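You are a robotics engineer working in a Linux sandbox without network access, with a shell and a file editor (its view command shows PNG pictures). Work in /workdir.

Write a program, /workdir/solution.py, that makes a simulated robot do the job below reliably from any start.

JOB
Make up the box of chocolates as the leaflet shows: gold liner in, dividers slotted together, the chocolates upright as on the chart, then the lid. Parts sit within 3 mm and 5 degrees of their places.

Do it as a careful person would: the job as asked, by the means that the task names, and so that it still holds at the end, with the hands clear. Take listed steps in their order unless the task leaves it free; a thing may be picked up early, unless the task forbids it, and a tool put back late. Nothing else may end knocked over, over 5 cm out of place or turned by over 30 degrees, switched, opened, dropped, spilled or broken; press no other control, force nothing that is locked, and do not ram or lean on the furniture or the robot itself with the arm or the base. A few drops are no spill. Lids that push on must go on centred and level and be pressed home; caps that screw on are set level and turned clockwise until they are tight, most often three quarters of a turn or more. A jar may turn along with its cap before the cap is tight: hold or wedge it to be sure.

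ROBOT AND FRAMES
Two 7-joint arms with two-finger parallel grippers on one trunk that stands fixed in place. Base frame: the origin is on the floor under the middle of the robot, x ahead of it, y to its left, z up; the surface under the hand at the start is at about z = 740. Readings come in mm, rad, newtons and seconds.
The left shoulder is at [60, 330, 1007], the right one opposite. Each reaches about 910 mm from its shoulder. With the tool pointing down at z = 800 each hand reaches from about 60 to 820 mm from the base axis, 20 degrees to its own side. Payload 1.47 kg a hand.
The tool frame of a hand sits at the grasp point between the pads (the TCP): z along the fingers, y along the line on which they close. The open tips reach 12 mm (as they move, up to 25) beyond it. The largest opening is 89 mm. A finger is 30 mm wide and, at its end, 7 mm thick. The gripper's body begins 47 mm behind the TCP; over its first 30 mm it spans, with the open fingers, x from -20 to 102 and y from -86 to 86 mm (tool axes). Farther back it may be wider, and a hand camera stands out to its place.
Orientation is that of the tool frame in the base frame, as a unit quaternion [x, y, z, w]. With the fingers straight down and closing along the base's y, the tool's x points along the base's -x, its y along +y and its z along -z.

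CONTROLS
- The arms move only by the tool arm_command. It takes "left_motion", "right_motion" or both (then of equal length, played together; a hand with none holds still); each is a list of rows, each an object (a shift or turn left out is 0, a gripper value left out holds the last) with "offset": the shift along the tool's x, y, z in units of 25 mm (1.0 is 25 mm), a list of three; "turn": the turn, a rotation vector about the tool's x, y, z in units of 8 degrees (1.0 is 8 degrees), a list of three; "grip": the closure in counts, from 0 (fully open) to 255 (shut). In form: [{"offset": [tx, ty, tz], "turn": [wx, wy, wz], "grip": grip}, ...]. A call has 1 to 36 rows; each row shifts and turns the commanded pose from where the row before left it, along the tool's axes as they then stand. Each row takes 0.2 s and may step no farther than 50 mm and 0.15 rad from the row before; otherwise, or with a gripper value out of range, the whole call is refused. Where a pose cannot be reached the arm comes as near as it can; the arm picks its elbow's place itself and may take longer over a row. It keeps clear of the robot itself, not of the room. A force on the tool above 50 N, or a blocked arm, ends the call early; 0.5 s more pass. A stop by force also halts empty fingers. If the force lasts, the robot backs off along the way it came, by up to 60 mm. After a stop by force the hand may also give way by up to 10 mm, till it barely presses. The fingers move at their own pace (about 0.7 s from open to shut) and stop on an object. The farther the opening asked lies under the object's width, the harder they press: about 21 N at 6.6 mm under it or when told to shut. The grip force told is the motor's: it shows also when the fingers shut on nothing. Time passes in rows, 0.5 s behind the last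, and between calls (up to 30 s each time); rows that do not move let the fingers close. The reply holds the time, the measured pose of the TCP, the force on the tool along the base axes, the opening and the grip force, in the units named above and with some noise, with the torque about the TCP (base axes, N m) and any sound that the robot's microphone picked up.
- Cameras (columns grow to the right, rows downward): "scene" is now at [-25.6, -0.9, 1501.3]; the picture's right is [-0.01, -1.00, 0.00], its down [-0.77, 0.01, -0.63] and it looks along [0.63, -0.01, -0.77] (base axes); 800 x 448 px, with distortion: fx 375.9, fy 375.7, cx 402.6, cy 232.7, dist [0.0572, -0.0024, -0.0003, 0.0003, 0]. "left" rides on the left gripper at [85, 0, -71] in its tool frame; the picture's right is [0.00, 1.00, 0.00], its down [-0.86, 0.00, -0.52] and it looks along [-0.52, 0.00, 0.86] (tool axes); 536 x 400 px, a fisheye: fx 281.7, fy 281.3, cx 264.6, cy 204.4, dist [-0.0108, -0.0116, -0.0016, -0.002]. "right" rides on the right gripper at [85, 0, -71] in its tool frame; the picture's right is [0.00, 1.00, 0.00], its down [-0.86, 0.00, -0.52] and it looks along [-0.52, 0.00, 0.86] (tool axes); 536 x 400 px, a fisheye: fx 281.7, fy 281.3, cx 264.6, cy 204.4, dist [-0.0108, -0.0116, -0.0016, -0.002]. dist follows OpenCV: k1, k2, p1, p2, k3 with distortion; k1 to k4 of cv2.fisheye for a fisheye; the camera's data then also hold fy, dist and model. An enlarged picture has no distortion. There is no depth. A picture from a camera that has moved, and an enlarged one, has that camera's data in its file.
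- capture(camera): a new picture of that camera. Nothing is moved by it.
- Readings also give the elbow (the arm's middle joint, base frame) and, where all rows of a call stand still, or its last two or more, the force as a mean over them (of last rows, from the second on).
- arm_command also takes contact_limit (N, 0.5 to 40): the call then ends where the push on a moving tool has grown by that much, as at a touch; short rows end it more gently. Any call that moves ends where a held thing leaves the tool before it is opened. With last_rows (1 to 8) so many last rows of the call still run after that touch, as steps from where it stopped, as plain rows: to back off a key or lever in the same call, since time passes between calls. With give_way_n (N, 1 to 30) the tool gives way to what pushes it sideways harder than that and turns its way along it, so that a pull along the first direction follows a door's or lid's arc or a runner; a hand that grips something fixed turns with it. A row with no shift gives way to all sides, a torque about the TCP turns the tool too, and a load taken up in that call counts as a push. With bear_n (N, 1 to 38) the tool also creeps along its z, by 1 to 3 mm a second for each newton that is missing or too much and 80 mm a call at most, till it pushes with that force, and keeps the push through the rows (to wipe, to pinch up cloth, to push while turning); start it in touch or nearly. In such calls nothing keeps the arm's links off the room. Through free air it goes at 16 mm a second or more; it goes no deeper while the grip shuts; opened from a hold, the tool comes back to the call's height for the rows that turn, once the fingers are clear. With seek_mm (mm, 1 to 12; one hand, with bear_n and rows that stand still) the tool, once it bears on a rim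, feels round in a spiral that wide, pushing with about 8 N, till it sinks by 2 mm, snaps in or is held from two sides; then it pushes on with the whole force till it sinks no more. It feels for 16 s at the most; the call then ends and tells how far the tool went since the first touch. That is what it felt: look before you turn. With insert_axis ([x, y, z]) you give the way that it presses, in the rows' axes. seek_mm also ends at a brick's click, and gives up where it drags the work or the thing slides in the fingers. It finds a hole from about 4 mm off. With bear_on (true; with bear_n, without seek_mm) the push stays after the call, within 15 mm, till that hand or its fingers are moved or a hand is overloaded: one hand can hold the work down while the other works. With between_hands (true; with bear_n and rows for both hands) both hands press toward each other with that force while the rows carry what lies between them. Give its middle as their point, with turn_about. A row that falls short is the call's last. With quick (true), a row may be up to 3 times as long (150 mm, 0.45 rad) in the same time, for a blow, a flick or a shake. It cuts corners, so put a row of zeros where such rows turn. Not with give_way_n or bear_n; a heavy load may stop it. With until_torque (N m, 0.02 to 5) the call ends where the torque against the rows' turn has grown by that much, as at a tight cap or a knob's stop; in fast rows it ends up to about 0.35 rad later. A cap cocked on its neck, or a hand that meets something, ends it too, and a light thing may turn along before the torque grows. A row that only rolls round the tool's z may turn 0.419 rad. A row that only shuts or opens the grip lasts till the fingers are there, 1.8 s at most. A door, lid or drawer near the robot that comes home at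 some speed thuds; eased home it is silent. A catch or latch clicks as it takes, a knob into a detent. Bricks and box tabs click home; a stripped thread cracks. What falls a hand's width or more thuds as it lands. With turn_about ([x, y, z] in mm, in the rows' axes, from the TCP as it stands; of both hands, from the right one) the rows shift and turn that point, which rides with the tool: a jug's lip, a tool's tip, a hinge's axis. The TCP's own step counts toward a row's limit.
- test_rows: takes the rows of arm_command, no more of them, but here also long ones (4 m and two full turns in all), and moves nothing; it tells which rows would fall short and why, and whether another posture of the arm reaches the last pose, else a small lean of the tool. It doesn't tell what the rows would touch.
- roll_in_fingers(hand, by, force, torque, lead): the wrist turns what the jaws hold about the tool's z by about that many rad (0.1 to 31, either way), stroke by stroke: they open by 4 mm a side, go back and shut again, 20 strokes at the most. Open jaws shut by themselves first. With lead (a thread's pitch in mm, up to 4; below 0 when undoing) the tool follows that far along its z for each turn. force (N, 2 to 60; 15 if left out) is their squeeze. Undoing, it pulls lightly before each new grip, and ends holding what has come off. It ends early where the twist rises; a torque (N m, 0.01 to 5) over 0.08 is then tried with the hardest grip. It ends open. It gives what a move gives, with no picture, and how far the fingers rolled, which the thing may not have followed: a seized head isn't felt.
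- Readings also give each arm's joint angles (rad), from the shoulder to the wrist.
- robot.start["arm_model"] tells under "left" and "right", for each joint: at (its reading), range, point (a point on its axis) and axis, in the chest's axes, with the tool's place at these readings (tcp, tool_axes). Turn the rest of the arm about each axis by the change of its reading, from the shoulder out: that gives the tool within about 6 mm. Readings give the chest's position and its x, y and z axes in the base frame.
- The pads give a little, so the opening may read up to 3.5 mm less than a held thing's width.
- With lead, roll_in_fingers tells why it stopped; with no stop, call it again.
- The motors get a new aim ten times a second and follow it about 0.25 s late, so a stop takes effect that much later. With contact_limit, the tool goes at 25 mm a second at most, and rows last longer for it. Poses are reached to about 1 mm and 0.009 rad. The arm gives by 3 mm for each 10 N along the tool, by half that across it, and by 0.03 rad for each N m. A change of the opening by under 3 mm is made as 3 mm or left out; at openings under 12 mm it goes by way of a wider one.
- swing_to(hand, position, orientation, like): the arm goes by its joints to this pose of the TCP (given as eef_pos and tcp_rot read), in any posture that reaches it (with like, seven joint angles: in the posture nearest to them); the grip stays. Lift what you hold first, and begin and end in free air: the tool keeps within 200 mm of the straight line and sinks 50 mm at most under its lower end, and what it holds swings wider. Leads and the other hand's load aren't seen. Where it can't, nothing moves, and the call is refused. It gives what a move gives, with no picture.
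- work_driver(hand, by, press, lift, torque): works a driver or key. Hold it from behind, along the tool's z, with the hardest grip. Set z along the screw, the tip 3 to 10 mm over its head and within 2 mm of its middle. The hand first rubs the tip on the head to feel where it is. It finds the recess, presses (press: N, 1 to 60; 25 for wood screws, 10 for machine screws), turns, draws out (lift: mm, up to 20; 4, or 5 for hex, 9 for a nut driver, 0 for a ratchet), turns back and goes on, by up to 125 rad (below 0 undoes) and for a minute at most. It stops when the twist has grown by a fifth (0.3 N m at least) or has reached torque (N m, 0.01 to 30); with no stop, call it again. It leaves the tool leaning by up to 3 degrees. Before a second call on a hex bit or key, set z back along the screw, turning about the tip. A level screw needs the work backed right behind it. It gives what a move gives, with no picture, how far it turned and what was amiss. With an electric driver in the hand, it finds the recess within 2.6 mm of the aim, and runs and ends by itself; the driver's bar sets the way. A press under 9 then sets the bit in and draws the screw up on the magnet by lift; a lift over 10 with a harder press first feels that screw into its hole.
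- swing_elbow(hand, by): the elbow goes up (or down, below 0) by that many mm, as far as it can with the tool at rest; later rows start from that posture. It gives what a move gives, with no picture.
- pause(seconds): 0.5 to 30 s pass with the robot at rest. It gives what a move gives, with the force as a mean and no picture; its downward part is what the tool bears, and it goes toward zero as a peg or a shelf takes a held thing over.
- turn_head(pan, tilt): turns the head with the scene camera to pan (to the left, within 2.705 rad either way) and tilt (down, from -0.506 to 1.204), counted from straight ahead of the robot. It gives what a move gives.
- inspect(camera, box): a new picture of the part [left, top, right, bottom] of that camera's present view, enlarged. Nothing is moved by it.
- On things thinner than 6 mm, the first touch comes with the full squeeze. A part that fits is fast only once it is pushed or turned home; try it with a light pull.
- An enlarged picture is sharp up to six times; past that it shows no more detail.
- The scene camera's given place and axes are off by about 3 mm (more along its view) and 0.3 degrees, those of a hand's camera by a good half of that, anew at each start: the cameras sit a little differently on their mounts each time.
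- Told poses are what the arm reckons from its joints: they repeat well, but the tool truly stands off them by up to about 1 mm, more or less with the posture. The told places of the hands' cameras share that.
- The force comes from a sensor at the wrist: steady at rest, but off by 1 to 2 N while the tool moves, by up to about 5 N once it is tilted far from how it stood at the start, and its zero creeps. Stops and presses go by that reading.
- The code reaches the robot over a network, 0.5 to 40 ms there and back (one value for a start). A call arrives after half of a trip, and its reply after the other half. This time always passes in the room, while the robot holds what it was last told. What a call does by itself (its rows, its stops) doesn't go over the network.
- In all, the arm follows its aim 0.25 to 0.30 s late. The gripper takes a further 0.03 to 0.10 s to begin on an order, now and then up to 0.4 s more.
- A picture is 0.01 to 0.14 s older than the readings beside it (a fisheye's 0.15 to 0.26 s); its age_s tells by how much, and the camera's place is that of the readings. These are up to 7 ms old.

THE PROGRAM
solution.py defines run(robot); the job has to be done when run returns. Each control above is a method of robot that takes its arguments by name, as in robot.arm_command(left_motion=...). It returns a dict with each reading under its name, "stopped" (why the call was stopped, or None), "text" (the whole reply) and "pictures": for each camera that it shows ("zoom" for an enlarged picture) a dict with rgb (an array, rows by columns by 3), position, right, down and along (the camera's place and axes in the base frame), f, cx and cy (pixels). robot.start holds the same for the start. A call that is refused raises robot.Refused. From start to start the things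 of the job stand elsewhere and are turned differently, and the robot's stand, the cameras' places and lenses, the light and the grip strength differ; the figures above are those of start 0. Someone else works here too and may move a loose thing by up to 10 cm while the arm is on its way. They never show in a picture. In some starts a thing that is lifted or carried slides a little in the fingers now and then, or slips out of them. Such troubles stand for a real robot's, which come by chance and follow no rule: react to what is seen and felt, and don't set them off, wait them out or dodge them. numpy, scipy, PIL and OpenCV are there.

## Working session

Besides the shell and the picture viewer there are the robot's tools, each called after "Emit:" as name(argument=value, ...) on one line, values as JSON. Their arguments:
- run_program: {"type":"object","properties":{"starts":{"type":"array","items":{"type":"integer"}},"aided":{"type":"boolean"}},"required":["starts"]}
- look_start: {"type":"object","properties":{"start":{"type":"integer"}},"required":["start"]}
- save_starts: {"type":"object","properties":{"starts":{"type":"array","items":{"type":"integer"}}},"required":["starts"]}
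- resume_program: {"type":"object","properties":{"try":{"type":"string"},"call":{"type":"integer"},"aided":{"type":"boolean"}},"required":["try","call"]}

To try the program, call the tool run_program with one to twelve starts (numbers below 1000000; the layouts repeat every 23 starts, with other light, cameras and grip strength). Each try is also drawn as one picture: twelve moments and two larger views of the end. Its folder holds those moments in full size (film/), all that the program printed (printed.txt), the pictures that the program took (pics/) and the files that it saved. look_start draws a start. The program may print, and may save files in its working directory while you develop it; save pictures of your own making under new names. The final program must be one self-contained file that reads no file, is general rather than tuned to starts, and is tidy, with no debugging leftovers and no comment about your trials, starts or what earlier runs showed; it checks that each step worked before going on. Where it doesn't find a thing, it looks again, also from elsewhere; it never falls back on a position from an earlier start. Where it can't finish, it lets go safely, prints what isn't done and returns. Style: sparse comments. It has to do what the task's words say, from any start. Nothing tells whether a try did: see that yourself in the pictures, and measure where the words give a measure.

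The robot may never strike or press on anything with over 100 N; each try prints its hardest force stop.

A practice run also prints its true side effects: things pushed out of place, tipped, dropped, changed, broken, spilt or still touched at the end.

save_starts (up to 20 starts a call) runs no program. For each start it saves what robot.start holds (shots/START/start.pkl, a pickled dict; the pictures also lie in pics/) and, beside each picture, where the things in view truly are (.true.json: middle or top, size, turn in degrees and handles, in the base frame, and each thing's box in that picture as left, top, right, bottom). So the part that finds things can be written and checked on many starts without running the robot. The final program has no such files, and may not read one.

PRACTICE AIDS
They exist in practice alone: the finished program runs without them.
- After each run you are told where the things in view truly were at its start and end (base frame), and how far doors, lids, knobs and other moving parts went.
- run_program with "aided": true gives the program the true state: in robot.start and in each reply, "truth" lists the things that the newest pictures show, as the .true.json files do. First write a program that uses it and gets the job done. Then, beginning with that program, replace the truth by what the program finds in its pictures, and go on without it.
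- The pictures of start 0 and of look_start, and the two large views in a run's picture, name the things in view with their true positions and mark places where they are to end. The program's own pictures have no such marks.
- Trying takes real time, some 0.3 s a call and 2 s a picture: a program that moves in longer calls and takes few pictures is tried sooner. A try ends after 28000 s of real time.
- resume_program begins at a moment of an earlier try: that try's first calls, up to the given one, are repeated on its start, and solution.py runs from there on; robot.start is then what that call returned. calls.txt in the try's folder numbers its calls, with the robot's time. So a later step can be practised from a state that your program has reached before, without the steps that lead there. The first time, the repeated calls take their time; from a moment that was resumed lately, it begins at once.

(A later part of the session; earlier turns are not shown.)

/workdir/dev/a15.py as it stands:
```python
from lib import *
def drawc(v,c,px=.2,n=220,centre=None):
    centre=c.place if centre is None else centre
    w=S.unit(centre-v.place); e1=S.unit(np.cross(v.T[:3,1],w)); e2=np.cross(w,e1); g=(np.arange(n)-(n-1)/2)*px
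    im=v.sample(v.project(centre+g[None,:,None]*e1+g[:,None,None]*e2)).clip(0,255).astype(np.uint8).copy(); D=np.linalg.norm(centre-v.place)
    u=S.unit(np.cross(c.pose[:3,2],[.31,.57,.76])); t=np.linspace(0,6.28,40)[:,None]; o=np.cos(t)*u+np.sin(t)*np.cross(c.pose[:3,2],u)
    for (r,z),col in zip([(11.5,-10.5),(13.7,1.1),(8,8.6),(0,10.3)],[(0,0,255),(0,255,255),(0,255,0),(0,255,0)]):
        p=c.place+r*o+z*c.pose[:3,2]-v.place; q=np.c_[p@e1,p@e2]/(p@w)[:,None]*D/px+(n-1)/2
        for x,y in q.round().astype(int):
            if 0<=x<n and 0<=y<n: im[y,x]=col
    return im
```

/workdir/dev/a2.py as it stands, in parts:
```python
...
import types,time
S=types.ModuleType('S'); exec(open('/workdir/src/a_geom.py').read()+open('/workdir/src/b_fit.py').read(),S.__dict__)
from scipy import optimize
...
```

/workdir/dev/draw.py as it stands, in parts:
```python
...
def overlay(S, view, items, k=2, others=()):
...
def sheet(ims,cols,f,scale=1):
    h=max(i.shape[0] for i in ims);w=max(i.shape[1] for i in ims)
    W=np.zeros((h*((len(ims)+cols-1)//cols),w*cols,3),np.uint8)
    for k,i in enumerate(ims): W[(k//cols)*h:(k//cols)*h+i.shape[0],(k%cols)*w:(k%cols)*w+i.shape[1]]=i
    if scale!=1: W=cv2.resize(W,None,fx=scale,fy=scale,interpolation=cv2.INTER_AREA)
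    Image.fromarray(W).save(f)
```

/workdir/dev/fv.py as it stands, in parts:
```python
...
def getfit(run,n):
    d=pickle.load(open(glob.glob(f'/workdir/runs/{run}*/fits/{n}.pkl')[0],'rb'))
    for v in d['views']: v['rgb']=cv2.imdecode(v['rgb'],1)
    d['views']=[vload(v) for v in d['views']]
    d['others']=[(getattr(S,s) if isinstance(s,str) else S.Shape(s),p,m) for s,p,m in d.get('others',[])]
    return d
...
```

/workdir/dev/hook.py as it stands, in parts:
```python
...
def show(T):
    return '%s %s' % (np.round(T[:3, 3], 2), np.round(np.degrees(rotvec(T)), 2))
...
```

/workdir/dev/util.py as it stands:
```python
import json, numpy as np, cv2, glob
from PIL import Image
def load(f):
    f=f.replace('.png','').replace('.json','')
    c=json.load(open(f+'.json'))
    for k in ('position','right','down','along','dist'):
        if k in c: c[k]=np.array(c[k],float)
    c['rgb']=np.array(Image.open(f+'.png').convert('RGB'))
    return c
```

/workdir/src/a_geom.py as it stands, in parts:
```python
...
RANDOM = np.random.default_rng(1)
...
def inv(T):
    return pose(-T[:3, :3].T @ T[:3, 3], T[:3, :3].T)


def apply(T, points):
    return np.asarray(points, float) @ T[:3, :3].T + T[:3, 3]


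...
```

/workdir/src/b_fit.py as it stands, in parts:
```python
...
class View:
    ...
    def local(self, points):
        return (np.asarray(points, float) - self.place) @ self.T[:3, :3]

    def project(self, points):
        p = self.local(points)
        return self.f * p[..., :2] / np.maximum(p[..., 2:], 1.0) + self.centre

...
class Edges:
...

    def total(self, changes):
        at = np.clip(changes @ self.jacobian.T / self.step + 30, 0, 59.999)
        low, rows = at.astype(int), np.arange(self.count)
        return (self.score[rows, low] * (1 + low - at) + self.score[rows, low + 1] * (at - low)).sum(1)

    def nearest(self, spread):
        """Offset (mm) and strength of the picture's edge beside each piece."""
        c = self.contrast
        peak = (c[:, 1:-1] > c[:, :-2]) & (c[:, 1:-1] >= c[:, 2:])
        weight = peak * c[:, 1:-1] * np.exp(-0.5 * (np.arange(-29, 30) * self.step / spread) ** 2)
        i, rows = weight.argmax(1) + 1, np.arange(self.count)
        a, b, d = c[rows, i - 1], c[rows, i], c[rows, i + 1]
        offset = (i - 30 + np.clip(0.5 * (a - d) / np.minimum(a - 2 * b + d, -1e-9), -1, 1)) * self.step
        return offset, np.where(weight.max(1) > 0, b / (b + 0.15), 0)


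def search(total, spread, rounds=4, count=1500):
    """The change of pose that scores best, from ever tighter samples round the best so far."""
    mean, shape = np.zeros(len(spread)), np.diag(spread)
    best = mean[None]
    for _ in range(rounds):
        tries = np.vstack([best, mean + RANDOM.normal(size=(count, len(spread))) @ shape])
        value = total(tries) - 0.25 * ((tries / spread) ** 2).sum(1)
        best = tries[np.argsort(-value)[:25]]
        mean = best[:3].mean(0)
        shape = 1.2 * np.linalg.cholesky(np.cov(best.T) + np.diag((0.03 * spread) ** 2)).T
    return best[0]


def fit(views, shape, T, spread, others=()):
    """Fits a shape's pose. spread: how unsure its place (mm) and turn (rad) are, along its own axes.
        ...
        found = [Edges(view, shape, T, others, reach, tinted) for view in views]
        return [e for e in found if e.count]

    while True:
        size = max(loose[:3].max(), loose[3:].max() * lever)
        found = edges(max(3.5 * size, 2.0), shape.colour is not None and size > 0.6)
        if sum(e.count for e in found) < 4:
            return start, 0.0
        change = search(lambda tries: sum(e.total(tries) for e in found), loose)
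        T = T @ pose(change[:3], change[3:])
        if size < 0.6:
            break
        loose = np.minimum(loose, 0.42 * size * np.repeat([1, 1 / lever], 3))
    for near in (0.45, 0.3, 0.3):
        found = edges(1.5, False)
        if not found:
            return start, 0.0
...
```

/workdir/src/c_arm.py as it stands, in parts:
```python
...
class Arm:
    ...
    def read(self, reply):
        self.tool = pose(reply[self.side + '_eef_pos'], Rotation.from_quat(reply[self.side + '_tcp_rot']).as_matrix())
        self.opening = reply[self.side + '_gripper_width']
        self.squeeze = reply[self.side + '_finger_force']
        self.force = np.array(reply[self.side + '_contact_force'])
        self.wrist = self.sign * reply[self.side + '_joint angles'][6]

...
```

```bash
cd /workdir; cat src/f_job.py dev/hook.py mk.sh dev/fv.py dev/lib.py; ls runs/021_start100 runs/021_start100/film
```

```text
# ---------------------------------------------------------------- the job

CHART_ROWS = (('raspberry', 'white', 'green tea', 'dark'),
              ('gold foil', 'strawberry', 'strawberry', 'gold foil'),
              ('dark', 'green tea', 'white', 'raspberry'))
PITCH, BOX_FLOOR, LINER_FLOOR = 42.0, 3.6, 2.1
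CELLS = [(kind, np.array([(column - 1.5) * PITCH, (1 - line) * PITCH, LINER_FLOOR + HEIGHT / 2]))
         for line, kinds in enumerate(CHART_ROWS) for column, kind in enumerate(kinds)]
DIVIDER_SEATS = ([pose([0, y, LINER_FLOOR]) for y in (-PITCH / 2, PITCH / 2)]
                 + [pose([x, 0, LINER_FLOOR], np.pi / 2 * Z) for x in (0, -PITCH, PITCH)])


class Job(Workplace):
    def easier(self, arm, T):
        """Of a pose for the load and the same half turned, the one that suits the arm."""
        def effort(T):
            tool = T @ inv(arm.hold)
            return 100 * (not arm.reaches(tool)) + abs(arm.split(tool)[6]) + arm.stretch(tool) / 200
        return min((T, T @ HALF_TURN), key=effort)

    def station_box(self):
        """Sets the box on even ground that both arms reach."""
        spots, far = self.free_spots((68 + 22, 89 + 22), self.box)
        if not len(spots):
            return
        spot = spots[np.argmin(np.maximum(far, 520) - 0.7 * spots[:, 0])]
        arm = self.pick(self.box).arm
        goal = self.easier(arm, pose(spot, np.pi / 2 * Z))
        arm.go(shifted(arm.tool, 15 * Z))
        self.see_load(arm, arm.look(self.box.outline(10)))
        self.travel(arm, shifted(goal, 12 * Z) @ inv(arm.hold), 20.0)
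        arm.feel(-Z, 16)
        self.let_go(arm)
        self.box.pose = pose([*self.box.place[:2], spot[2]], yaw_of(self.box.pose) * Z)

    def sight_base(self):
        """The pose of the base as the head's camera sees it."""
        base = self.base
        hands = [(gripper(arm.opening), arm.tool, 6.0) for arm in self.arms]
        view = self.head_look(self.box.outline(22))
        return fit([view], base.shape, base.pose, [2, 2, 0.05, 1e-3, 1e-3, 0.015], self.covers(base) + hands)

    def measure_base(self, arm):
        self.see_base(self.behold(arm, self.box.outline(12), 110), 2.5)

    def lower(self, arm, seat, hover, check, near, level):
        """Brings the load over its seat on the base and feels its way down; tries again where it stands on a rim."""
        thing = arm.load
        seat = inv(self.base.pose) @ self.easier(arm, self.base.pose @ seat)

        def goal(rise):
            return self.base.pose @ pose(rise * Z) @ seat @ inv(arm.hold)

        self.travel(arm, goal(hover + 8))
        for _ in range(5):
            check()
            arm.go(goal(hover))
            arm.trim(goal(hover), near, level, 25)
            arm.feel(-self.base.pose[:3, 2], hover + 2.5, 2.0, 1.2)
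            self.note('lowered', (inv(self.base.pose @ seat) @ thing.pose))
            if apply(inv(self.base.pose @ seat), thing.place)[2] < 2.0:
                return seat
            arm.go(shifted(arm.tool, (goal(hover + 8) - arm.tool)[2, 3] * Z))
        raise Trouble(f"the {thing.name} doesn't go home")

    def fit_cover(self, thing, seat, hover):
        """Liner and lid hide the base from the hand: it is measured first, then watched from the head."""
        arm = self.choose(thing).arm
        self.measure_base(arm)
        self.park(arm)
        measured, (sighted, _) = self.base.pose, self.sight_base()
        arm = self.pick(thing).arm

        def check():
            self.see_load(arm, arm.look(thing.outline(8)))
            T, quality = self.sight_base()
            self.note('base now', inv(sighted) @ T, quality)
            if quality < 0.5:
                raise Trouble('the box is not where it was')
            if gap(T, sighted)[0] > 0.8 or gap(T, sighted)[1] > 0.01:
                self.move_base(T @ inv(sighted) @ measured)

        self.lower(arm, seat, hover, check, [0.3, 0.3, 1.0], [0.007, 0.007, 0.003])
        return arm

    def fit_liner(self):
        arm = self.fit_cover(self.liner, pose(BOX_FLOOR * Z), 14.0)
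        self.let_go(arm)
        self.packed[self.liner] = None
        self.liner.pose = self.easier(arm, self.box.pose @ pose(BOX_FLOOR * Z))

    def fit_divider(self, divider, seat):
        arm = self.pick(divider).arm

        def check():
            views = arm.look(self.liner.outline(6))
            self.see_base(views)
            self.see_load(arm, views)

        across = abs((self.base.pose @ seat)[:3, 1])
        near, level = (0.45 - 0.3 * across, 0.0015) if divider.shape is LONG else (0.3 + 0.2 * across, 0.005)
        seat = self.lower(arm, seat, 21.5, check, [*near[:2], 1.0], [0.007, 0.007, level])
        self.let_go(arm)
        self.packed[divider] = None
        divider.pose = self.base.pose @ seat

    def free_cells(self, kind, arm):
        taken = list(self.packed.values())
        return [i for i, (wanted, place) in enumerate(CELLS) if wanted == kind and i not in taken
                and arm.stretch(tool_down(apply(self.liner.pose, place + 45 * Z), 0)) < 632]

    def pack_chocolate(self, sweet):
        grasp = self.pick(sweet)
        arm = grasp.arm
        free = self.free_cells(sweet.kind, arm)
        if grasp.turn is not None or not free:
            return self.set_aside(arm, grasp.turn or 0.0)
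        index = min(free, key=lambda i: np.linalg.norm(apply(self.liner.pose, CELLS[i][1]) - sweet.place))
        place = apply(self.liner.pose, CELLS[index][1])
        yaw = arm.outward(place) + np.clip(arm.split(arm.tool)[6], -1.6, 1.6)

        def goal(rise):
            T = tool_down([0, 0, 0], yaw)
            T[:2, 3] = (apply(self.liner.pose, CELLS[index][1]) - apply(T @ arm.hold, [0, 0, 0]))[:2]
            T[2, 3] = apply(self.liner.pose, CELLS[index][1] * [1, 1, 0] + LINER.hi[2] * Z)[2] + tip_reach(arm.opening) + rise
            return T

        self.travel(arm, goal(24))
        self.see_base(arm.look(self.liner.outline(6)))
        self.see_load(arm, arm.look(sweet.outline(14)))
        arm.go(goal(14))
        arm.trim(goal(14), [0.4, 0.4, 1.0], 0.009)
        if arm.feel(-Z, arm.tool[2, 3] - goal(1.2)[2, 3], 2.5) and arm.tool[2, 3] > goal(3.5)[2, 3]:
            raise Trouble('the chocolate met something in the box')
        self.note('release', inv(self.liner.pose @ pose(CELLS[index][1])) @ sweet.pose)
        self.let_go(arm)
        self.sweets.remove(sweet)
        self.packed[sweet] = index
        sweet.pose = self.liner.pose @ pose(CELLS[index][1])
        found = fit_chocolate(arm.look(sweet.outline(16)), sweet.place, [2.5, 2.5, 0.05], Z, 0.01)
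        self.note('landed', inv(sweet.pose) @ found.pose, found.kind, found.quality)

    def set_aside(self, arm, turn):
        """Puts a chocolate down on even ground that both arms reach, turned by so much about the fingers' axis."""
        sweet = arm.load
        spots, far = self.free_spots((34, 34), sweet)
        cost = np.linalg.norm(spots - sweet.place, axis=1) + 20 * np.maximum(far - 660, 0)
        pitch = np.arctan2(arm.tool[2, 0], -arm.tool[2, 2]) + turn
        heights, wide = self.heights(2), self.heights(10)
        for spot in spots[np.argsort(cost)[:2000:8]]:
            for twist in (0, 0.8, -0.8, 1.6, -1.6):
                T = tool_down(spot, arm.outward(spot) + twist) @ pose(turn=pitch * Y)
                T = shifted(T, (spot - apply(T @ arm.hold, [0, 0, 0])) * [1, 1, 0])
                T = shifted(T, (1.5 - room(heights, apply(T, arm.bulk()))) * Z)
                low = apply(T @ arm.hold, [0, 0, 0])[2] - spot[2] < 21
                if low and arm.reaches(T) and room(wide, apply(T, arm.bulk())) > 0.5:
                    self.travel(arm, shifted(T, 14 * Z))
                    arm.feel(-Z, 14)
                    self.let_go(arm)
                    axis = sweet.pose[:3, 2] if sweet.tilt > 0.8 else Z
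                    sweet.pose = Chocolate([*sweet.place[:2], spot[2] + HEIGHT / 2], axis).pose
                    return
        raise Trouble('there is no room to set a chocolate down')

    def fit_lid(self):
        arm = self.fit_cover(self.lid, inv(self.liner.pose) @ self.box.pose @ pose(BOX.hi[2] * Z), 17.0)
        self.let_go(arm)
        self.packed[self.lid] = None

    def note(self, *a):
        pass

    def work(self):
        self.begin()
        self.station_box()
        self.fit_liner()
        for divider, seat in zip(self.dividers, DIVIDER_SEATS):
            self.fit_divider(divider, seat)
        while self.sweets:
            self.pack_chocolate(min(self.sweets, key=lambda sweet: np.linalg.norm(sweet.place - self.box.place)))
        self.fit_lid()
        for arm in self.arms:
            self.park(arm)


def run(robot):
    Job(robot).work()


# ======== dev hooks
import sys, pickle, time, json, glob, os, traceback
np.set_printoptions(precision=2, suppress=True, linewidth=220)
NOW = {'t': 0, 'n': 0, 'fits': []}
_read = Arm.read
def _r(self, reply):
    _read(self, reply); self.reply = reply; NOW['t'] = reply['time_s']
    if reply.get('stopped'): log('   stop', self.side, reply['stopped'][:110], self.tool[:3, 3], 'F', self.force, 'w', self.opening)
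Arm.read = _r
def log(*a):
    print('%5.0f' % NOW['t'], *[show(x) if isinstance(x, np.ndarray) and x.shape == (4, 4) else round(float(x), 2) if isinstance(x, (float, np.floating)) else x for x in a])
def keep(name, obj):
    pickle.dump(obj, open(name + '.pkl', 'wb'))
def vdump(v):
    return dict(rgb=v.rgb.astype(np.uint8), f=v.f, centre=v.centre, T=v.T, tool=v.tool, opening=v.opening)
def show(T):
    return '%s %s' % (np.round(T[:3, 3], 2), np.round(np.degrees(rotvec(T)), 2))
def sname(shape):
    return next((k for k, v in globals().items() if v is shape), None)
def truth():
    layout = int(os.getcwd().split('start')[-1].split('_')[0].split('/')[0]) % 23
    seen = {}
    for f in glob.glob(f'/workdir/shots/{layout}/pics/*.true.json'):
        for t in json.load(open(f))['things']: seen[(t['name'], tuple(t['centre']))] = t
    return [seen[k] for k in sorted(seen)]
_fit, _fitc = fit, fit_chocolate
def dump(**k):
    NOW['n'] += 1
    os.makedirs('fits', exist_ok=True)
    for v in k['views']:
        v['rgb'] = cv2.imencode('.jpg', v['rgb'], [cv2.IMWRITE_JPEG_QUALITY, 97, cv2.IMWRITE_JPEG_SAMPLING_FACTOR, cv2.IMWRITE_JPEG_SAMPLING_FACTOR_444])[1]
    keep('fits/%d' % NOW['n'], k)
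    return '#%d' % NOW['n']
def fit(views, shape, T, spread, others=()):
    r = _fit(views, shape, T, spread, others)
    who = sys._getframe(1).f_code.co_name
    if sname(shape) and who not in ('find', 'find_board'):
        n = dump(views=[vdump(v) for v in views], shape=sname(shape), T=T, spread=spread, others=[(sname(s) or s.blocks, p, m) for s, p, m in others], result=r)
        log('   fit', n, who, sname(shape), inv(T) @ r[0], 'q', r[1])
    return r
def fit_chocolate(views, centre, spread, axis=None, lean=0.2, count=700):
    r = _fitc(views, centre, spread, axis, lean, count)
    who = sys._getframe(1).f_code.co_name
    if who != 'find_chocolates':
        n = dump(views=[vdump(v) for v in views], shape='SWEET', T=np.array(centre), spread=spread, axis=axis, lean=lean, result=(r.pose, r.quality))
        log('   fit', n, who, r.kind, r.place, r.place - centre, 'tilt %.0f' % np.degrees(r.tilt), 'q', r.quality)
    return r
Job.note = lambda self, *a: log(' ', *a)
def wrap(cls, name, after=None):
    f = getattr(cls, name)
    def g(self, *a, **k):
        if after is None: log(name, *[x.name for x in a if isinstance(x, Thing)], *[x.place for x in a if isinstance(x, Thing) and x.pose is not None])
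        r = f(self, *a, **k)
        if after: after(self, r, *a)
        return r
    setattr(cls, name, g)
for _n in ('station_box', 'fit_liner', 'fit_divider', 'pack_chocolate', 'set_aside', 'fit_lid'): wrap(Job, _n)
wrap(Job, 'look_round', lambda s, r, *a: log('look_round', len(s.sweets), 'box', s.box.pose, 'board', s.board))
wrap(Job, 'pick', lambda s, g, *a: log('  picked', g.arm.side, 'w', g.arm.opening, 'N', g.arm.squeeze, 'split', g.arm.split(g.tool)[3:], 'stretch %.0f' % g.arm.stretch(g.tool), 'turn', g.turn))
_trim = Arm.trim
def trim(self, goal, *a, **k):
    t = NOW['t']; r = _trim(self, goal, *a, **k)
    if NOW['t'] - t > 5 or not r: log('   trim', r, '%.0fs' % (NOW['t'] - t), goal[:3, 3] - self.tool[:3, 3], 1000 * rotvec(goal @ inv(self.tool)))
    return r
Arm.trim = trim
_run = run
def run(robot):
    sys.stdout = open('log.txt', 'w', buffering=1)
    t0 = time.time()
    try:
        _run(robot)
    except Exception:
        traceback.print_exc(file=sys.stdout)
    log('end, real %.0f s' % (time.time() - t0))
#!/bin/bash
cd /workdir; cat src/*.py dev/hook.py "$@" > solution.py; python3 -c "import ast;ast.parse(open('solution.py').read())"
# fv.py RUN n n n : overlay of logged fits
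from a15 import *
def getfit(run,n):
    d=pickle.load(open(glob.glob(f'/workdir/runs/{run}*/fits/{n}.pkl')[0],'rb'))
    for v in d['views']: v['rgb']=cv2.imdecode(v['rgb'],1)
    d['views']=[vload(v) for v in d['views']]
    d['others']=[(getattr(S,s) if isinstance(s,str) else S.Shape(s),p,m) for s,p,m in d.get('others',[])]
    return d
if __name__=='__main__':
    ims=[]; big=False
    for n in sys.argv[2:]:
        d=getfit(sys.argv[1],n); T=d['result'][0]
        for v in d['views']:
            if d['shape']=='SWEET': im=drawc(v,S.Chocolate(T[:3,3],T[:3,2]),.25,240)
            else: im=overlay(S,v,[(getattr(S,d['shape']),T)],1,d['others']); big=True
            cv2.putText(im,n,(3,15),0,.5,(0,255,255),1); ims.append(im)
    sheet(ims,min(len(ims),3 if big else 6),'/workdir/dev/m1.png')
import sys; sys.path.insert(0,'/workdir/dev')
import glob,types,time,pickle,json,os
from util import *; from draw import *
S=types.ModuleType('S'); exec(compile(''.join(open(f).read() for f in sorted(glob.glob('/workdir/src/*.py'))),'S','exec'),S.__dict__)
np.set_printoptions(precision=2,suppress=True,linewidth=220)
def vload(d):
    v=S.View.__new__(S.View); v.__dict__.update(d); v.rgb=d['rgb'].astype(np.float32); v.size=np.array(v.rgb.shape[1::-1]); return v
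def data(run,name='data'):
    return pickle.load(open(glob.glob(f'/workdir/runs/{run}*/{name}.pkl')[0],'rb'))
def show(T):
    return '%s %s' % (np.round(T[:3, 3], 2), np.round(np.degrees(S.rotvec(T)), 2))
def truth(layout):
    seen={}
    for f in glob.glob(f'/workdir/shots/{layout%23}/pics/*.true.json'):
        for t in json.load(open(f))['things']: seen[(t['name'],tuple(t['centre']))]=t
    return [seen[k] for k in sorted(seen)]
RUNS=sorted(glob.glob('/workdir/runs/01[123]*/data.pkl'),key=lambda f:int(f.split('start')[1].split('/')[0])%23)
runs/021_start100:
calls.txt
film
film.png
fits
log.txt
pics
printed.txt
solution.py

runs/021_start100/film:
00_0s.png
01_13s.png
02_26s.png
03_50s.png
04_72s.png
05_83s.png
06_102s.png
07_115s.png
08_136s.png
09_161s.png
10_180s.png
11_203s.png
```

```bash
cd /workdir/dev; python3 fv.py 021 27 30 31; python3 -c "
from PIL import Image; print(Image.open('m1.png').size)"
```

```text
(1608, 1072)
```

View /workdir/dev/m1.png

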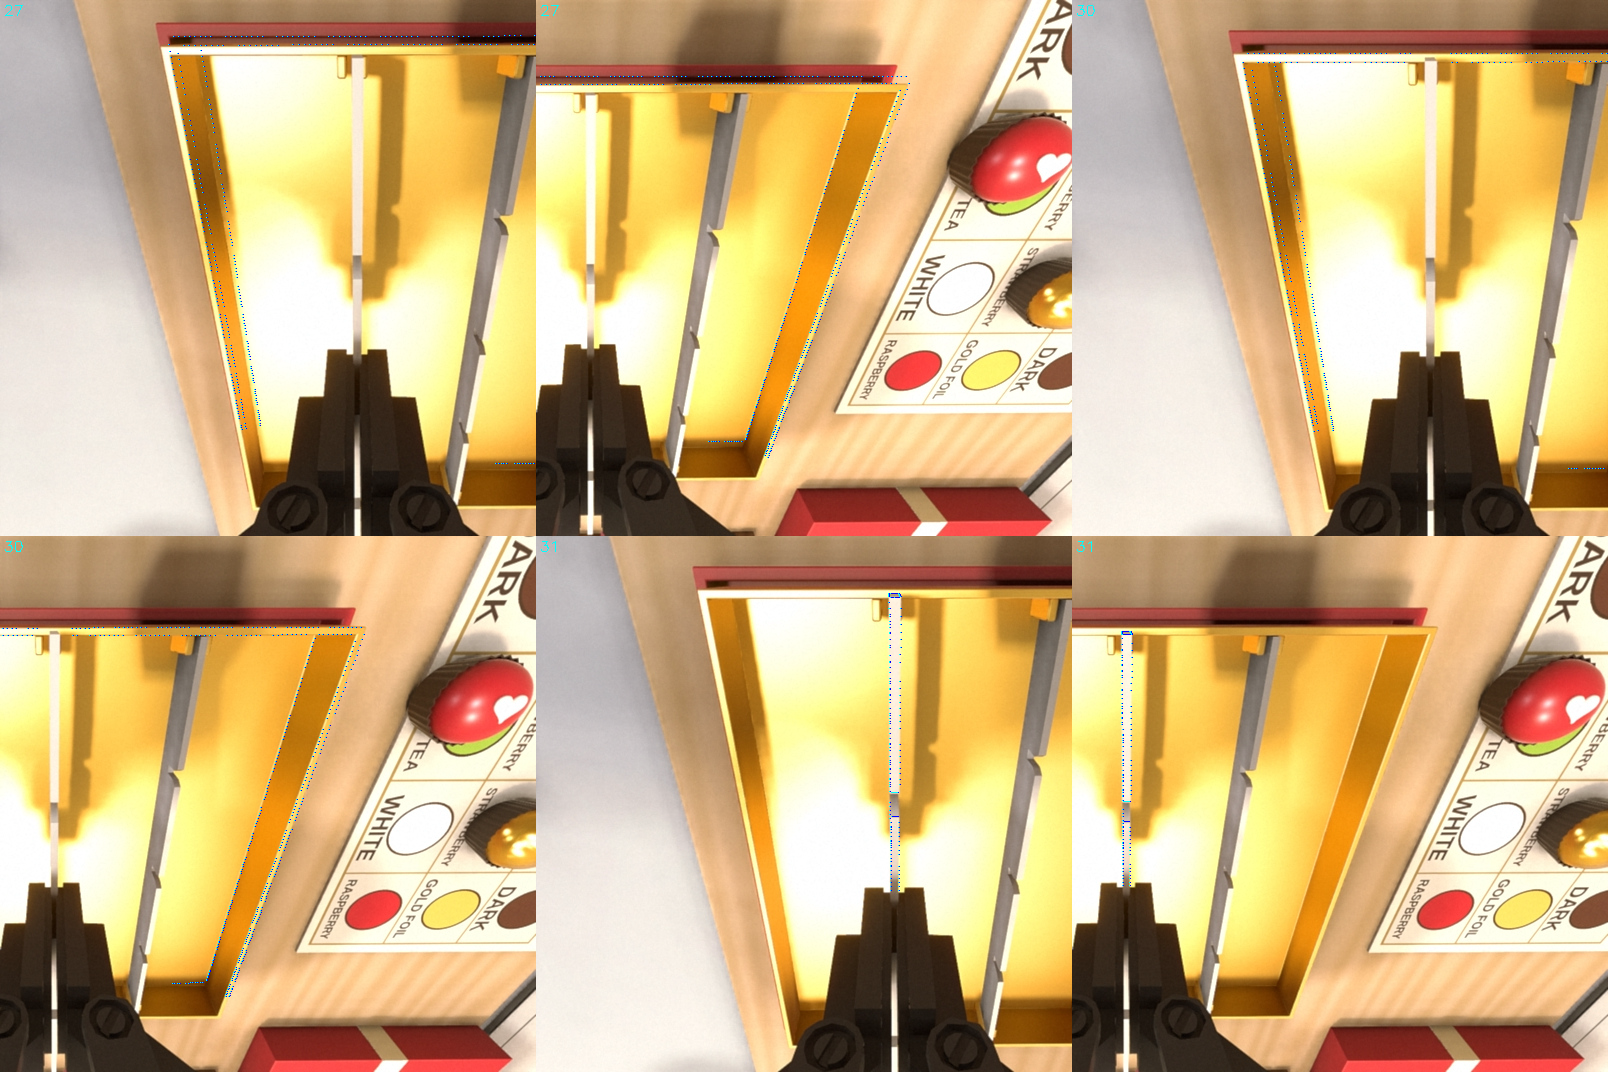

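```bash
cd /workdir/dev; cat draw.py; cat > f2.py <<'E'
from fv import *
d=getfit(sys.argv[1],sys.argv[2]); T=d['result'][0]
ims=[overlay(S,v,[(getattr(S,d['shape']),T)],2,d['others']) for v in d['views']]
sheet(ims,2,'/workdir/dev/m1.png')
print([ (S.Shape is type(o[0]), o[0].hi, o[2]) for o in d['others']], show(T), [show(v.tool) for v in d['views']])
E
python3 f2.py 021 27
```

```text
import numpy as np, cv2
from PIL import Image
def overlay(S, view, items, k=2, others=()):
    im=cv2.resize(view.rgb,None,fx=k,fy=k,interpolation=cv2.INTER_CUBIC).clip(0,255).astype(np.uint8).copy()
    for shape,T in items:
        if not len(shape.points):
            for b in shape.blocks:
                c=view.project(S.apply(T,S.corners(*b)))*k+(k-1)/2
                for i in range(8):
                    for m in (1,2,4):
                        if not i&m: cv2.line(im,tuple(c[i].astype(int)),tuple(c[i|m].astype(int)),(0,255,0),1)
            continue
        P=S.apply(T,shape.points); ok=(shape.hit(T,view.place,P-view.place,-.12)>.999)&~view.hidden(P,1)
        for o,p,m in others: ok&=o.hit(p,view.place,P-view.place,m)>.999
        for u in (view.project(P)*k+(k-1)/2)[ok]:
            x,y=int(round(u[0])),int(round(u[1]))
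            if 0<=x<im.shape[1] and 0<=y<im.shape[0]: im[y,x]=(0,255,255); im[y,min(x+1,im.shape[1]-1)]=(0,0,255)
    return im
def sheet(ims,cols,f,scale=1):
    h=max(i.shape[0] for i in ims);w=max(i.shape[1] for i in ims)
    W=np.zeros((h*((len(ims)+cols-1)//cols),w*cols,3),np.uint8)
    for k,i in enumerate(ims): W[(k//cols)*h:(k//cols)*h+i.shape[0],(k%cols)*w:(k%cols)*w+i.shape[1]]=i
    if scale!=1: W=cv2.resize(W,None,fx=scale,fy=scale,interpolation=cv2.INTER_AREA)
    Image.fromarray(W).save(f)
[(True, array([89. , 67.9, 13.8]), 0.3), (True, array([82.5,  1. , 18. ]), 0.3), (True, array([82.5,  1. , 18. ]), 2.0), (True, array([13.5, 13.5, 11.5]), 0.3), (True, array([13.5, 13.5, 11.5]), 0.3), (True, array([13.5, 13.5, 11.5]), 0.3)] [670.18  -0.12 750.73] [-0.06 -0.05 90.11] ['[648.97  -0.57 817.17] [127.11 127.08   0.46]', '[648.96  -0.57 817.16] [127.11 127.08   0.46]']
```

View /workdir/dev/m1.png

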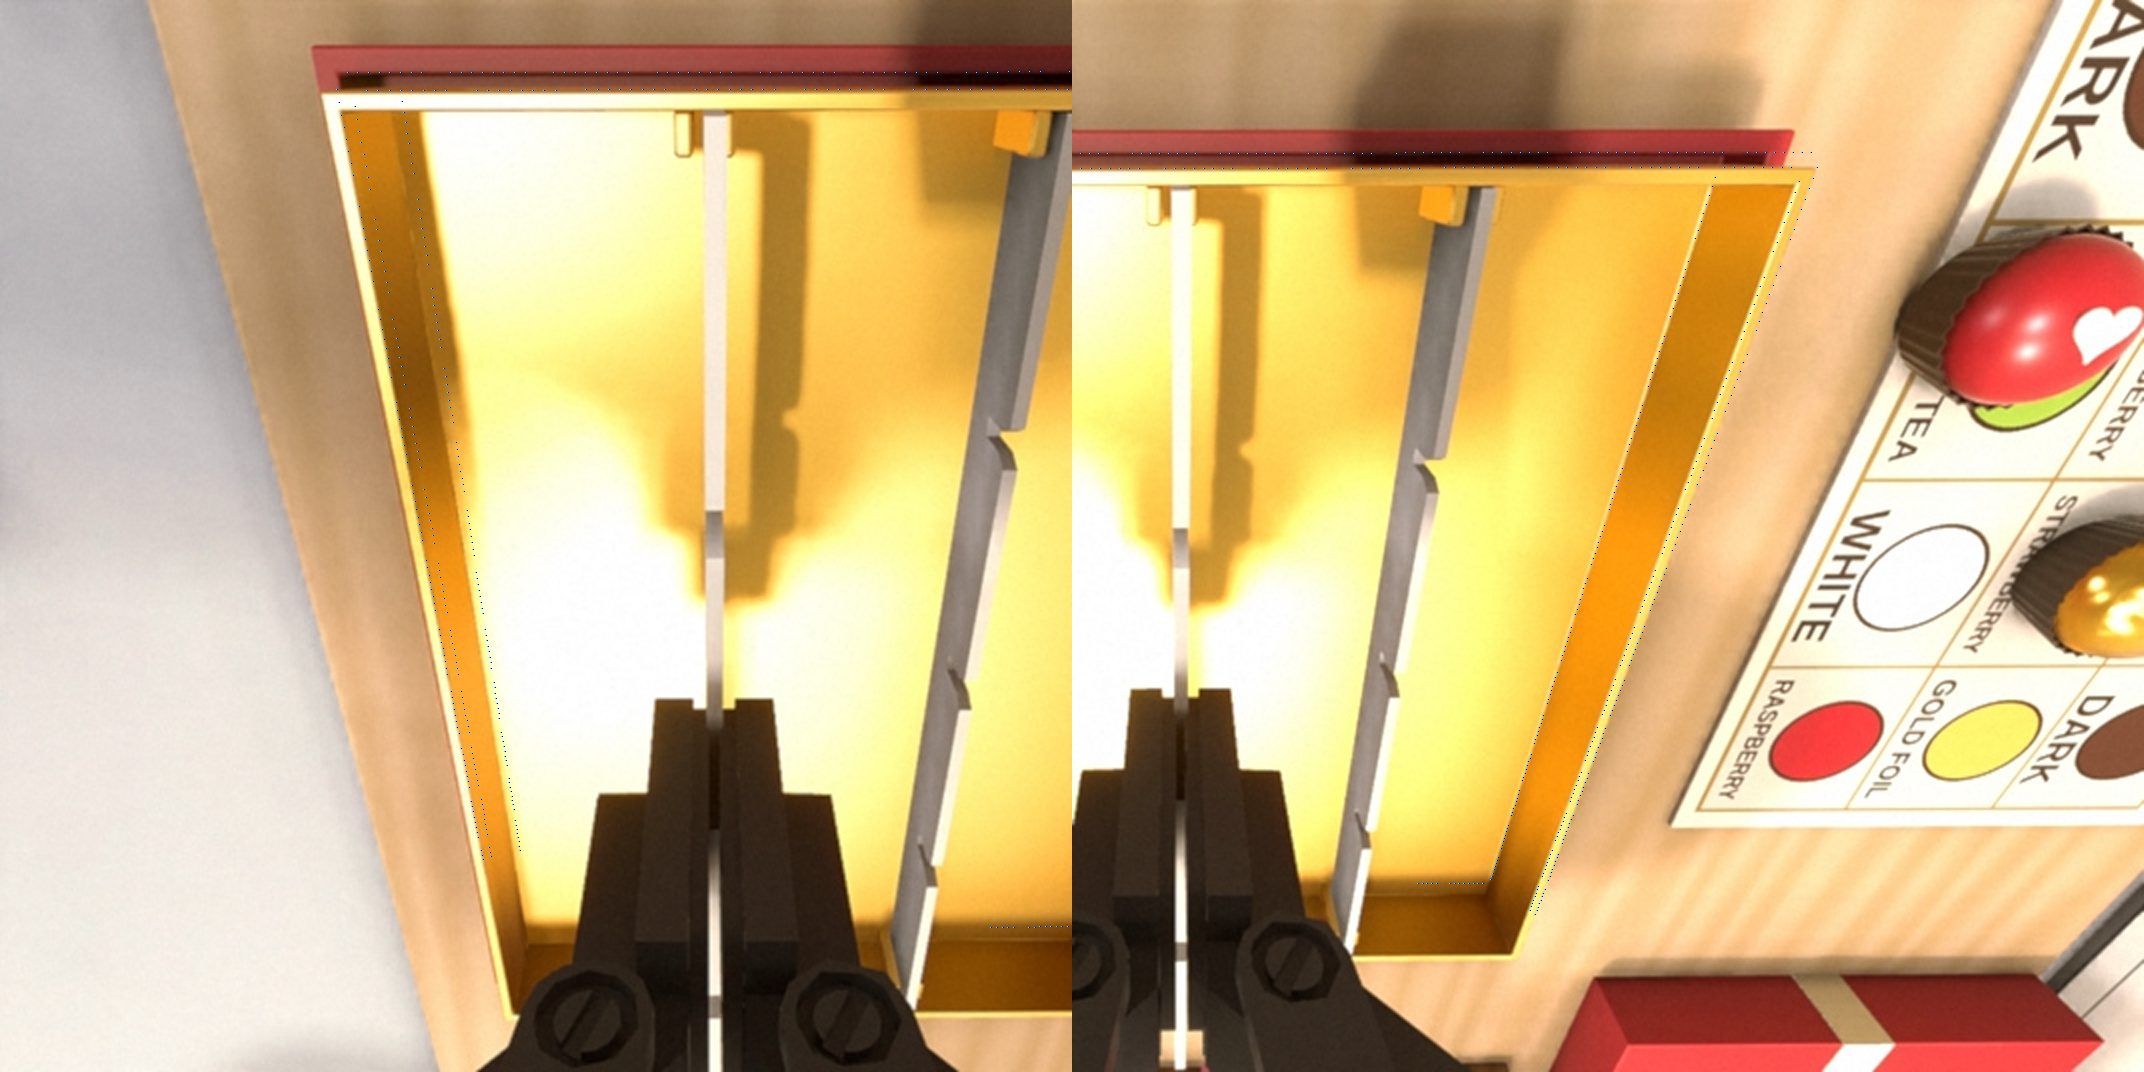

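```bash
cd /workdir/dev; cat > f3.py <<'E'
from fv import *
import copy
for n in (18,24,27,30,33,36):
    d=getfit('021',n)
    print(n,'logged',show(d['result'][0]),round(d['result'][1],2))
    for col in (S.GOLD,None):
        sh=copy.copy(S.LINER); sh.colour=col
        for k in range(2):
            T,q=S.fit(d['views'],sh,d['T'],d['spread'],d['others'])
            print('     ',col is not None,show(T),round(q,2))
E
python3 f3.py
```

```text
18 logged [669.02  -2.22 750.65] [-0.02  0.   90.08] 0.78
      True [669.02  -2.28 750.65] [-0.03  0.   90.08] 0.81
      True [669.03  -2.26 750.66] [-0.03  0.01 90.09] 0.79
      False [669.02  -2.19 750.65] [-0.03  0.   90.09] 0.8
      False [669.02  -2.27 750.65] [-0.03  0.   90.09] 0.8
24 logged [669.96  -1.67 750.39] [-0.04  0.   90.14] 0.87
      True [669.97  -1.67 750.41] [-0.04 -0.02 90.12] 0.86
      True [669.98  -1.65 750.42] [-0.03 -0.04 90.11] 0.87
      False [668.9   -1.73 751.64] [-0.08 -0.04 90.28] 0.98
      False [668.91  -1.73 751.62] [-0.08 -0.05 90.29] 0.97
27 logged [670.18  -0.12 750.73] [-0.06 -0.05 90.11] 0.85
      True [670.17  -0.12 750.74] [-0.05 -0.06 90.11] 0.86
      True [670.16  -0.12 750.72] [-0.05 -0.04 90.12] 0.83
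      False [670.17  -2.19 750.65] [-0.12  0.02 90.2 ] 0.85
      False [670.17  -0.11 750.73] [-0.05 -0.05 90.12] 0.84
30 logged [670.03  -1.82 750.72] [-0.07 -0.09 90.13] 0.86
      True [670.02  -1.82 750.69] [-0.07 -0.08 90.15] 0.86
      True [670.02  -1.83 750.7 ] [-0.06 -0.08 90.13] 0.87
      False [670.     0.08 750.72] [-0.08 -0.07 90.12] 0.87
      False [670.02   0.1  750.71] [-0.07 -0.09 90.12] 0.87
33 logged [670.23  -0.24 750.73] [-0.13 -0.05 90.18] 0.86
      True [670.23  -0.25 750.76] [-0.14 -0.06 90.18] 0.88
      True [670.24  -0.23 750.73] [-0.13 -0.07 90.18] 0.87
      False [669.16  -0.18 752.03] [-0.11 -0.16 90.24] 0.96
      False [670.23  -1.9  750.76] [-0.1  -0.1  90.15] 0.87
36 logged [670.32  -1.57 750.64] [-0.15 -0.06 90.1 ] 0.86
      True [670.33  -1.55 750.64] [-0.14 -0.07 90.1 ] 0.87
      True [670.32  -1.58 750.62] [-0.16 -0.06 90.11] 0.85
      False [669.24   0.2  751.91] [-0.18 -0.14 90.18] 1.0
      False [669.23   0.19 751.93] [-0.18 -0.14 90.18] 1.0
```

```bash
cd /workdir; python3 - <<'E'
import re
p='src/b_fit.py'; s=open(p).read()
old=s[s.index("    def total(self, changes):"):s.index("    def nearest(self, spread):")]
s=s.replace(old,'')
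old=s[s.index("def search(total"):s.index("def fit(views")]
new='''def search(found, spread, size, count=1200):
    """The change of pose that scores best, from ever tighter samples round the best so far."""
    score, jacobian = np.vstack([e.score for e in found]), np.vstack([e.jacobian for e in found])
    step, rows = found[0].step, np.arange(len(score))
    tries = RANDOM.normal(size=(2 * count, 6)) * spread * 1.2
    for width, keep in ((0.45, 80), (0.3, 50), (0.2, 25), (0.12, 10), (0.07, 1)):
        width *= size
        soft = ndimage.grey_dilation(score, structure=-0.3 * (np.arange(-8, 9)[None] * step / width) ** 2)
        at = np.clip(tries @ jacobian.T / step + 30, 0, 59.999)
        low = at.astype(int)
        value = (soft[rows, low] * (1 + low - at) + soft[rows, low + 1] * (at - low)).sum(1)
        best = tries[np.argsort(0.25 * ((tries / spread) ** 2).sum(1) - value)[:keep]]
        shape = np.linalg.cholesky(np.linalg.inv(jacobian.T @ jacobian / len(rows) / width ** 2 * 6 + np.diag(spread ** -2)))
        tries = np.vstack([best, RANDOM.choice(best, count) + RANDOM.normal(size=(count, 6)) * RANDOM.random((count, 1)) @ shape.T])
    return best[0]


'''
s=s.replace(old,new)
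s=s.replace("change = search(lambda tries: sum(e.total(tries) for e in found), loose)","change = search(found, loose, size)")
open(p,'w').write(s)
E
cd dev; cat > f3.py <<'E'
from fv import *
import copy
for n in (18,24,27,30,33,36):
    d=getfit('021',n)
    print(n,'logged',show(d['result'][0]),round(d['result'][1],2))
    sp=np.array(d['spread']); sp[2]=1
    for col in (S.GOLD,None):
        sh=copy.copy(S.LINER); sh.colour=col
        for k in range(3):
            t=time.time();T,q=S.fit(d['views'],sh,d['T'],sp,d['others'])
            print('     ',col is not None,show(T),round(q,2),round(time.time()-t,2))
E
python3 f3.py
```

```text
18 logged [669.02  -2.22 750.65] [-0.02  0.   90.08] 0.78
      True [669.05  -2.14 750.63] [-0.02 -0.04 90.14] 0.8 0.14
      True [669.05  -2.15 750.65] [-0.02 -0.03 90.13] 0.77 0.13
      True [669.03  -2.16 750.66] [-0.03 -0.02 90.13] 0.82 0.13
      False [668.44  -2.24 752.36] [-0.07  0.06 90.07] 0.97 0.13
      False [668.44  -2.2  752.33] [-0.06  0.04 90.08] 0.97 0.13
      False [668.44  -2.19 752.33] [-0.05  0.03 90.09] 0.96 0.13
24 logged [669.96  -1.67 750.39] [-0.04  0.   90.14] 0.87
      True [669.34  -1.67 748.64] [-0.04  0.03 90.17] 0.69 0.13
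      True [669.34  -1.7  748.63] [-0.05  0.04 90.14] 0.7 0.12
      True [669.34  -1.67 748.63] [-0.04  0.03 90.16] 0.68 0.12
      False [668.9   -1.75 751.74] [-0.08  0.01 90.27] 0.99 0.14
      False [668.9   -1.75 751.71] [-0.07  0.   90.28] 0.99 0.14
      False [668.9   -1.74 751.72] [-0.08  0.01 90.27] 0.98 0.13
27 logged [670.18  -0.12 750.73] [-0.06 -0.05 90.11] 0.85
      True [670.18  -0.12 750.77] [-0.04 -0.05 90.13] 0.87 0.12
      True [670.19  -2.09 750.64] [-0.1   0.02 90.24] 0.85 0.12
      True [670.2   -0.12 750.78] [-0.03 -0.05 90.11] 0.84 0.12
      False [669.11  -2.19 752.08] [-0.12  0.01 90.26] 0.97 0.13
      False [669.12  -0.2  752.05] [-0.07 -0.01 90.27] 0.98 0.13
      False [669.11  -2.19 752.06] [-0.11  0.01 90.24] 0.96 0.12
30 logged [670.03  -1.82 750.72] [-0.07 -0.09 90.13] 0.86
      True [669.39  -1.83 748.91] [-0.05 -0.03 90.21] 0.62 0.12
      True [668.36  -1.78 750.36] [-0.05 -0.08 90.25] 0.75 0.12
      True [668.36  -1.78 750.36] [-0.04 -0.08 90.25] 0.75 0.12
      False [668.96   0.05 752.03] [-0.08 -0.08 90.23] 0.98 0.12
      False [668.95   0.06 752.04] [-0.1  -0.07 90.22] 0.99 0.13
      False [668.96   0.06 752.03] [-0.08 -0.08 90.23] 0.99 0.12
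33 logged [670.23  -0.24 750.73] [-0.13 -0.05 90.18] 0.86
      True [669.61  -0.22 749.04] [-0.08 -0.05 90.18] 0.67 0.11
      True [669.61  -0.23 749.03] [-0.08 -0.05 90.17] 0.66 0.11
      True [669.62  -0.22 749.03] [-0.08 -0.05 90.18] 0.67 0.11
      False [669.15  -0.22 752.16] [-0.13 -0.08 90.24] 0.98 0.12
      False [669.19  -1.91 752.13] [-0.11 -0.09 90.26] 0.99 0.13
      False [669.15  -0.22 752.16] [-0.12 -0.07 90.24] 0.98 0.13
36 logged [670.32  -1.57 750.64] [-0.15 -0.06 90.1 ] 0.86
      True [669.27  -1.52 752.03] [-0.16 -0.09 90.19] 0.96 0.12
      True [669.73  -1.64 748.93] [-0.11 -0.05 90.1 ] 0.62 0.12
      True [669.73  -1.63 748.93] [-0.11 -0.04 90.11] 0.62 0.12
      False [669.24   0.19 752.03] [-0.16 -0.09 90.17] 0.99 0.12
      False [669.23   0.19 752.03] [-0.15 -0.09 90.17] 0.99 0.12
      False [669.25   0.2  752.02] [-0.16 -0.09 90.17] 0.99 0.12
```

```bash
cd /workdir/dev; cat > f4.py <<'E'
from fv import *
ims=[]
for n in (19,25,28,31,34,37):
    d=getfit('021',n); v=d['views'][0]
    print(n,'prior',show(S.inv(d['T'])@v.tool),'res',show(S.inv(d['result'][0])@v.tool))
    T=d['result'][0]
    im=overlay(S,v,[(S.LONG,T)],5,d['others'])
    e=max((S.apply(T,[s*82.5,0,18]) for s in (1,-1)),key=lambda p:-v.local(p)[2]); u=(v.project(e)*5).astype(int)
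    e2=S.apply(T,S.apply(S.inv(T),e)*[.51,1,1]); u2=(v.project(e2)*5).astype(int)
    ims.append(np.vstack([im[max(u[1]-100,0):u[1]+160,u[0]-130:u[0]+130],im[u2[1]-130:u2[1]+130,u2[0]-130:u2[0]+130]]))
sheet(ims,6,'m1.png')
E
python3 f4.py
```

```text
19 prior [-0.36 -0.01 35.56] [  -0.06 -179.94   -0.11] res [ 0.48  0.1  35.45] [  -0.21 -179.98   -0.2 ]
25 prior [-0.96  0.11 35.28] [  -0.17 -179.84   -0.17] res [-0.37  0.07 35.15] [  -0.24 -179.88   -0.23]
28 prior [-0.6   0.03 35.31] [  -0.26 -179.86   -0.33] res [-0.29  0.01 35.15] [  -0.29 -179.9    -0.46]
31 prior [-0.73 -0.02 35.61] [  -0.32 -179.87   -0.58] res [-0.33 -0.06 35.47] [  -0.3  -179.92   -0.64]
34 prior [-0.36 -0.29 35.73] [  -0.33 -179.89   -0.75] res [-0.37 -0.14 35.61] [  -0.29 -179.93   -0.75]
37 prior [-0.91  0.05 35.67] [  -0.32 -179.9    -0.9 ] res [-0.4  -0.07 35.48] [  -0.22 -179.96   -0.95]
```

View /workdir/dev/m1.png

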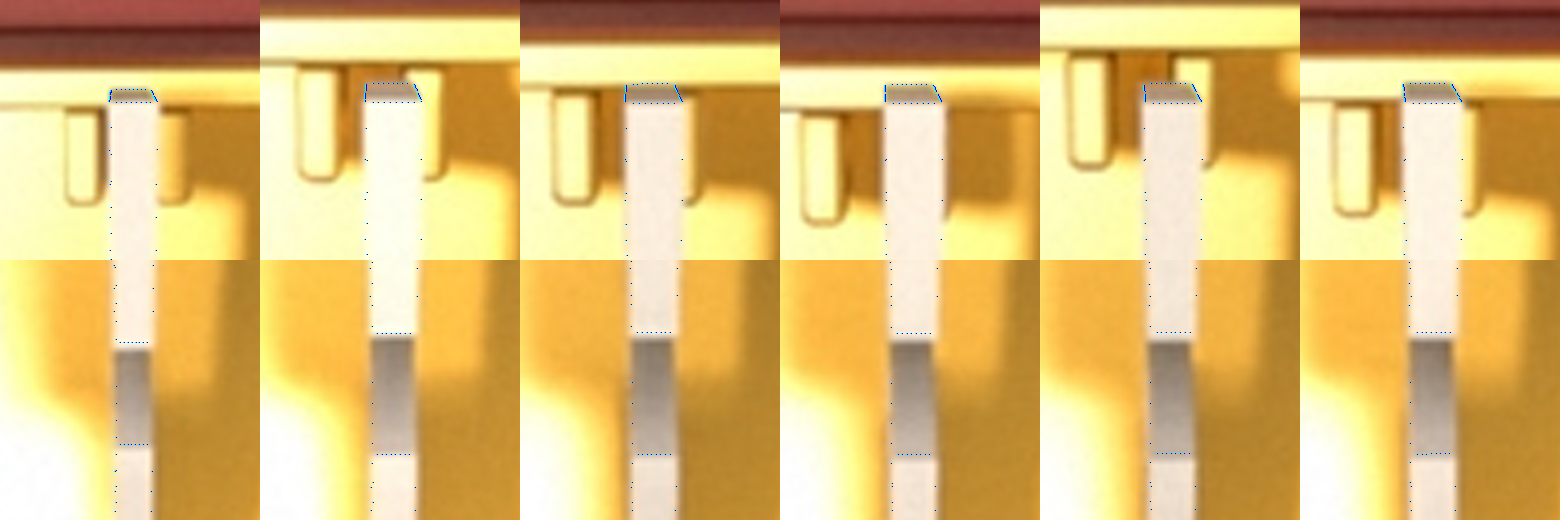

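```bash
cd /workdir/runs/021_start100; head -c 1500 calls.txt; echo; sed -n 150,165p calls.txt | cut -c1-250; ls pics | tail -5; cat pics/$(ls pics | grep json | tail -1)
```

```text
1 1.0 s arm_command
2 1.0 s inspect
3 1.0 s inspect
4 2.4 s arm_command
5 2.4 s inspect
6 3.4 s arm_command
7 3.5 s inspect
8 3.5 s inspect
9 4.9 s arm_command
10 4.9 s inspect
11 6.0 s turn_head
12 6.0 s capture
13 13.2 s arm_command
14 20.4 s arm_command
15 20.4 s inspect
16 20.4 s inspect
17 20.4 s inspect
18 20.5 s inspect
19 20.5 s inspect
20 20.5 s inspect
21 23.7 s arm_command
22 23.7 s inspect
23 26.3 s arm_command
24 29.1 s arm_command
25 29.1 s inspect
26 37.0 s arm_command
27 41.8 s arm_command
28 41.8 s inspect
29 43.1 s arm_command
30 44.7 s arm_command
31 44.8 s inspect
32 46.0 s arm_command
33 47.2 s arm_command
34 50.4 s arm_command
35 51.5 s arm_command
36 52.7 s arm_command
37 53.9 s arm_command
38 53.9 s inspect
39 53.9 s inspect
40 56.0 s arm_command
41 58.3 s arm_command
42 59.5 s arm_command
43 60.6 s arm_command
44 63.6 s arm_command
45 63.6 s inspect
46 63.6 s inspect
47 68.0 s arm_command
48 68.0 s inspect
49 72.0 s arm_command
50 72.0 s inspect
51 73.2 s arm_command
52 74.8 s arm_command
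53 74.8 s inspect
54 76.0 s arm_command
55 77.2 s arm_command
56 80.3 s arm_command
57 81.5 s arm_command
58 82.7 s arm_command
59 86.7 s arm_command
60 86.7 s inspect
61 86.9 s inspect
62 88.1 s arm_command
63 89.5 s arm_command
64 90.9 s arm_command
65 92.2 s arm_command
66 95.4 s arm_command
67 96.6 s arm_command
68 97.8 s arm_command
69 101.9 s arm_command
70 106.5 s arm_command
71 106.5 s inspect
72 107.8 s arm_command
73 109.0 s arm_command
74 109.1 s inspect
7
161_zoom.png
166_zoom.json
166_zoom.png
167_zoom.json
167_zoom.png
{"position": [648.8, 85.4, 889.2], "right": [1.0, 0.0011, 0.0064], "down": [-0.0023, -0.856, 0.517], "along": [0.0061, -0.517, -0.856], "f": 377.7, "cx": 51.0, "cy": 305.7, "age_s": 0.211}
```

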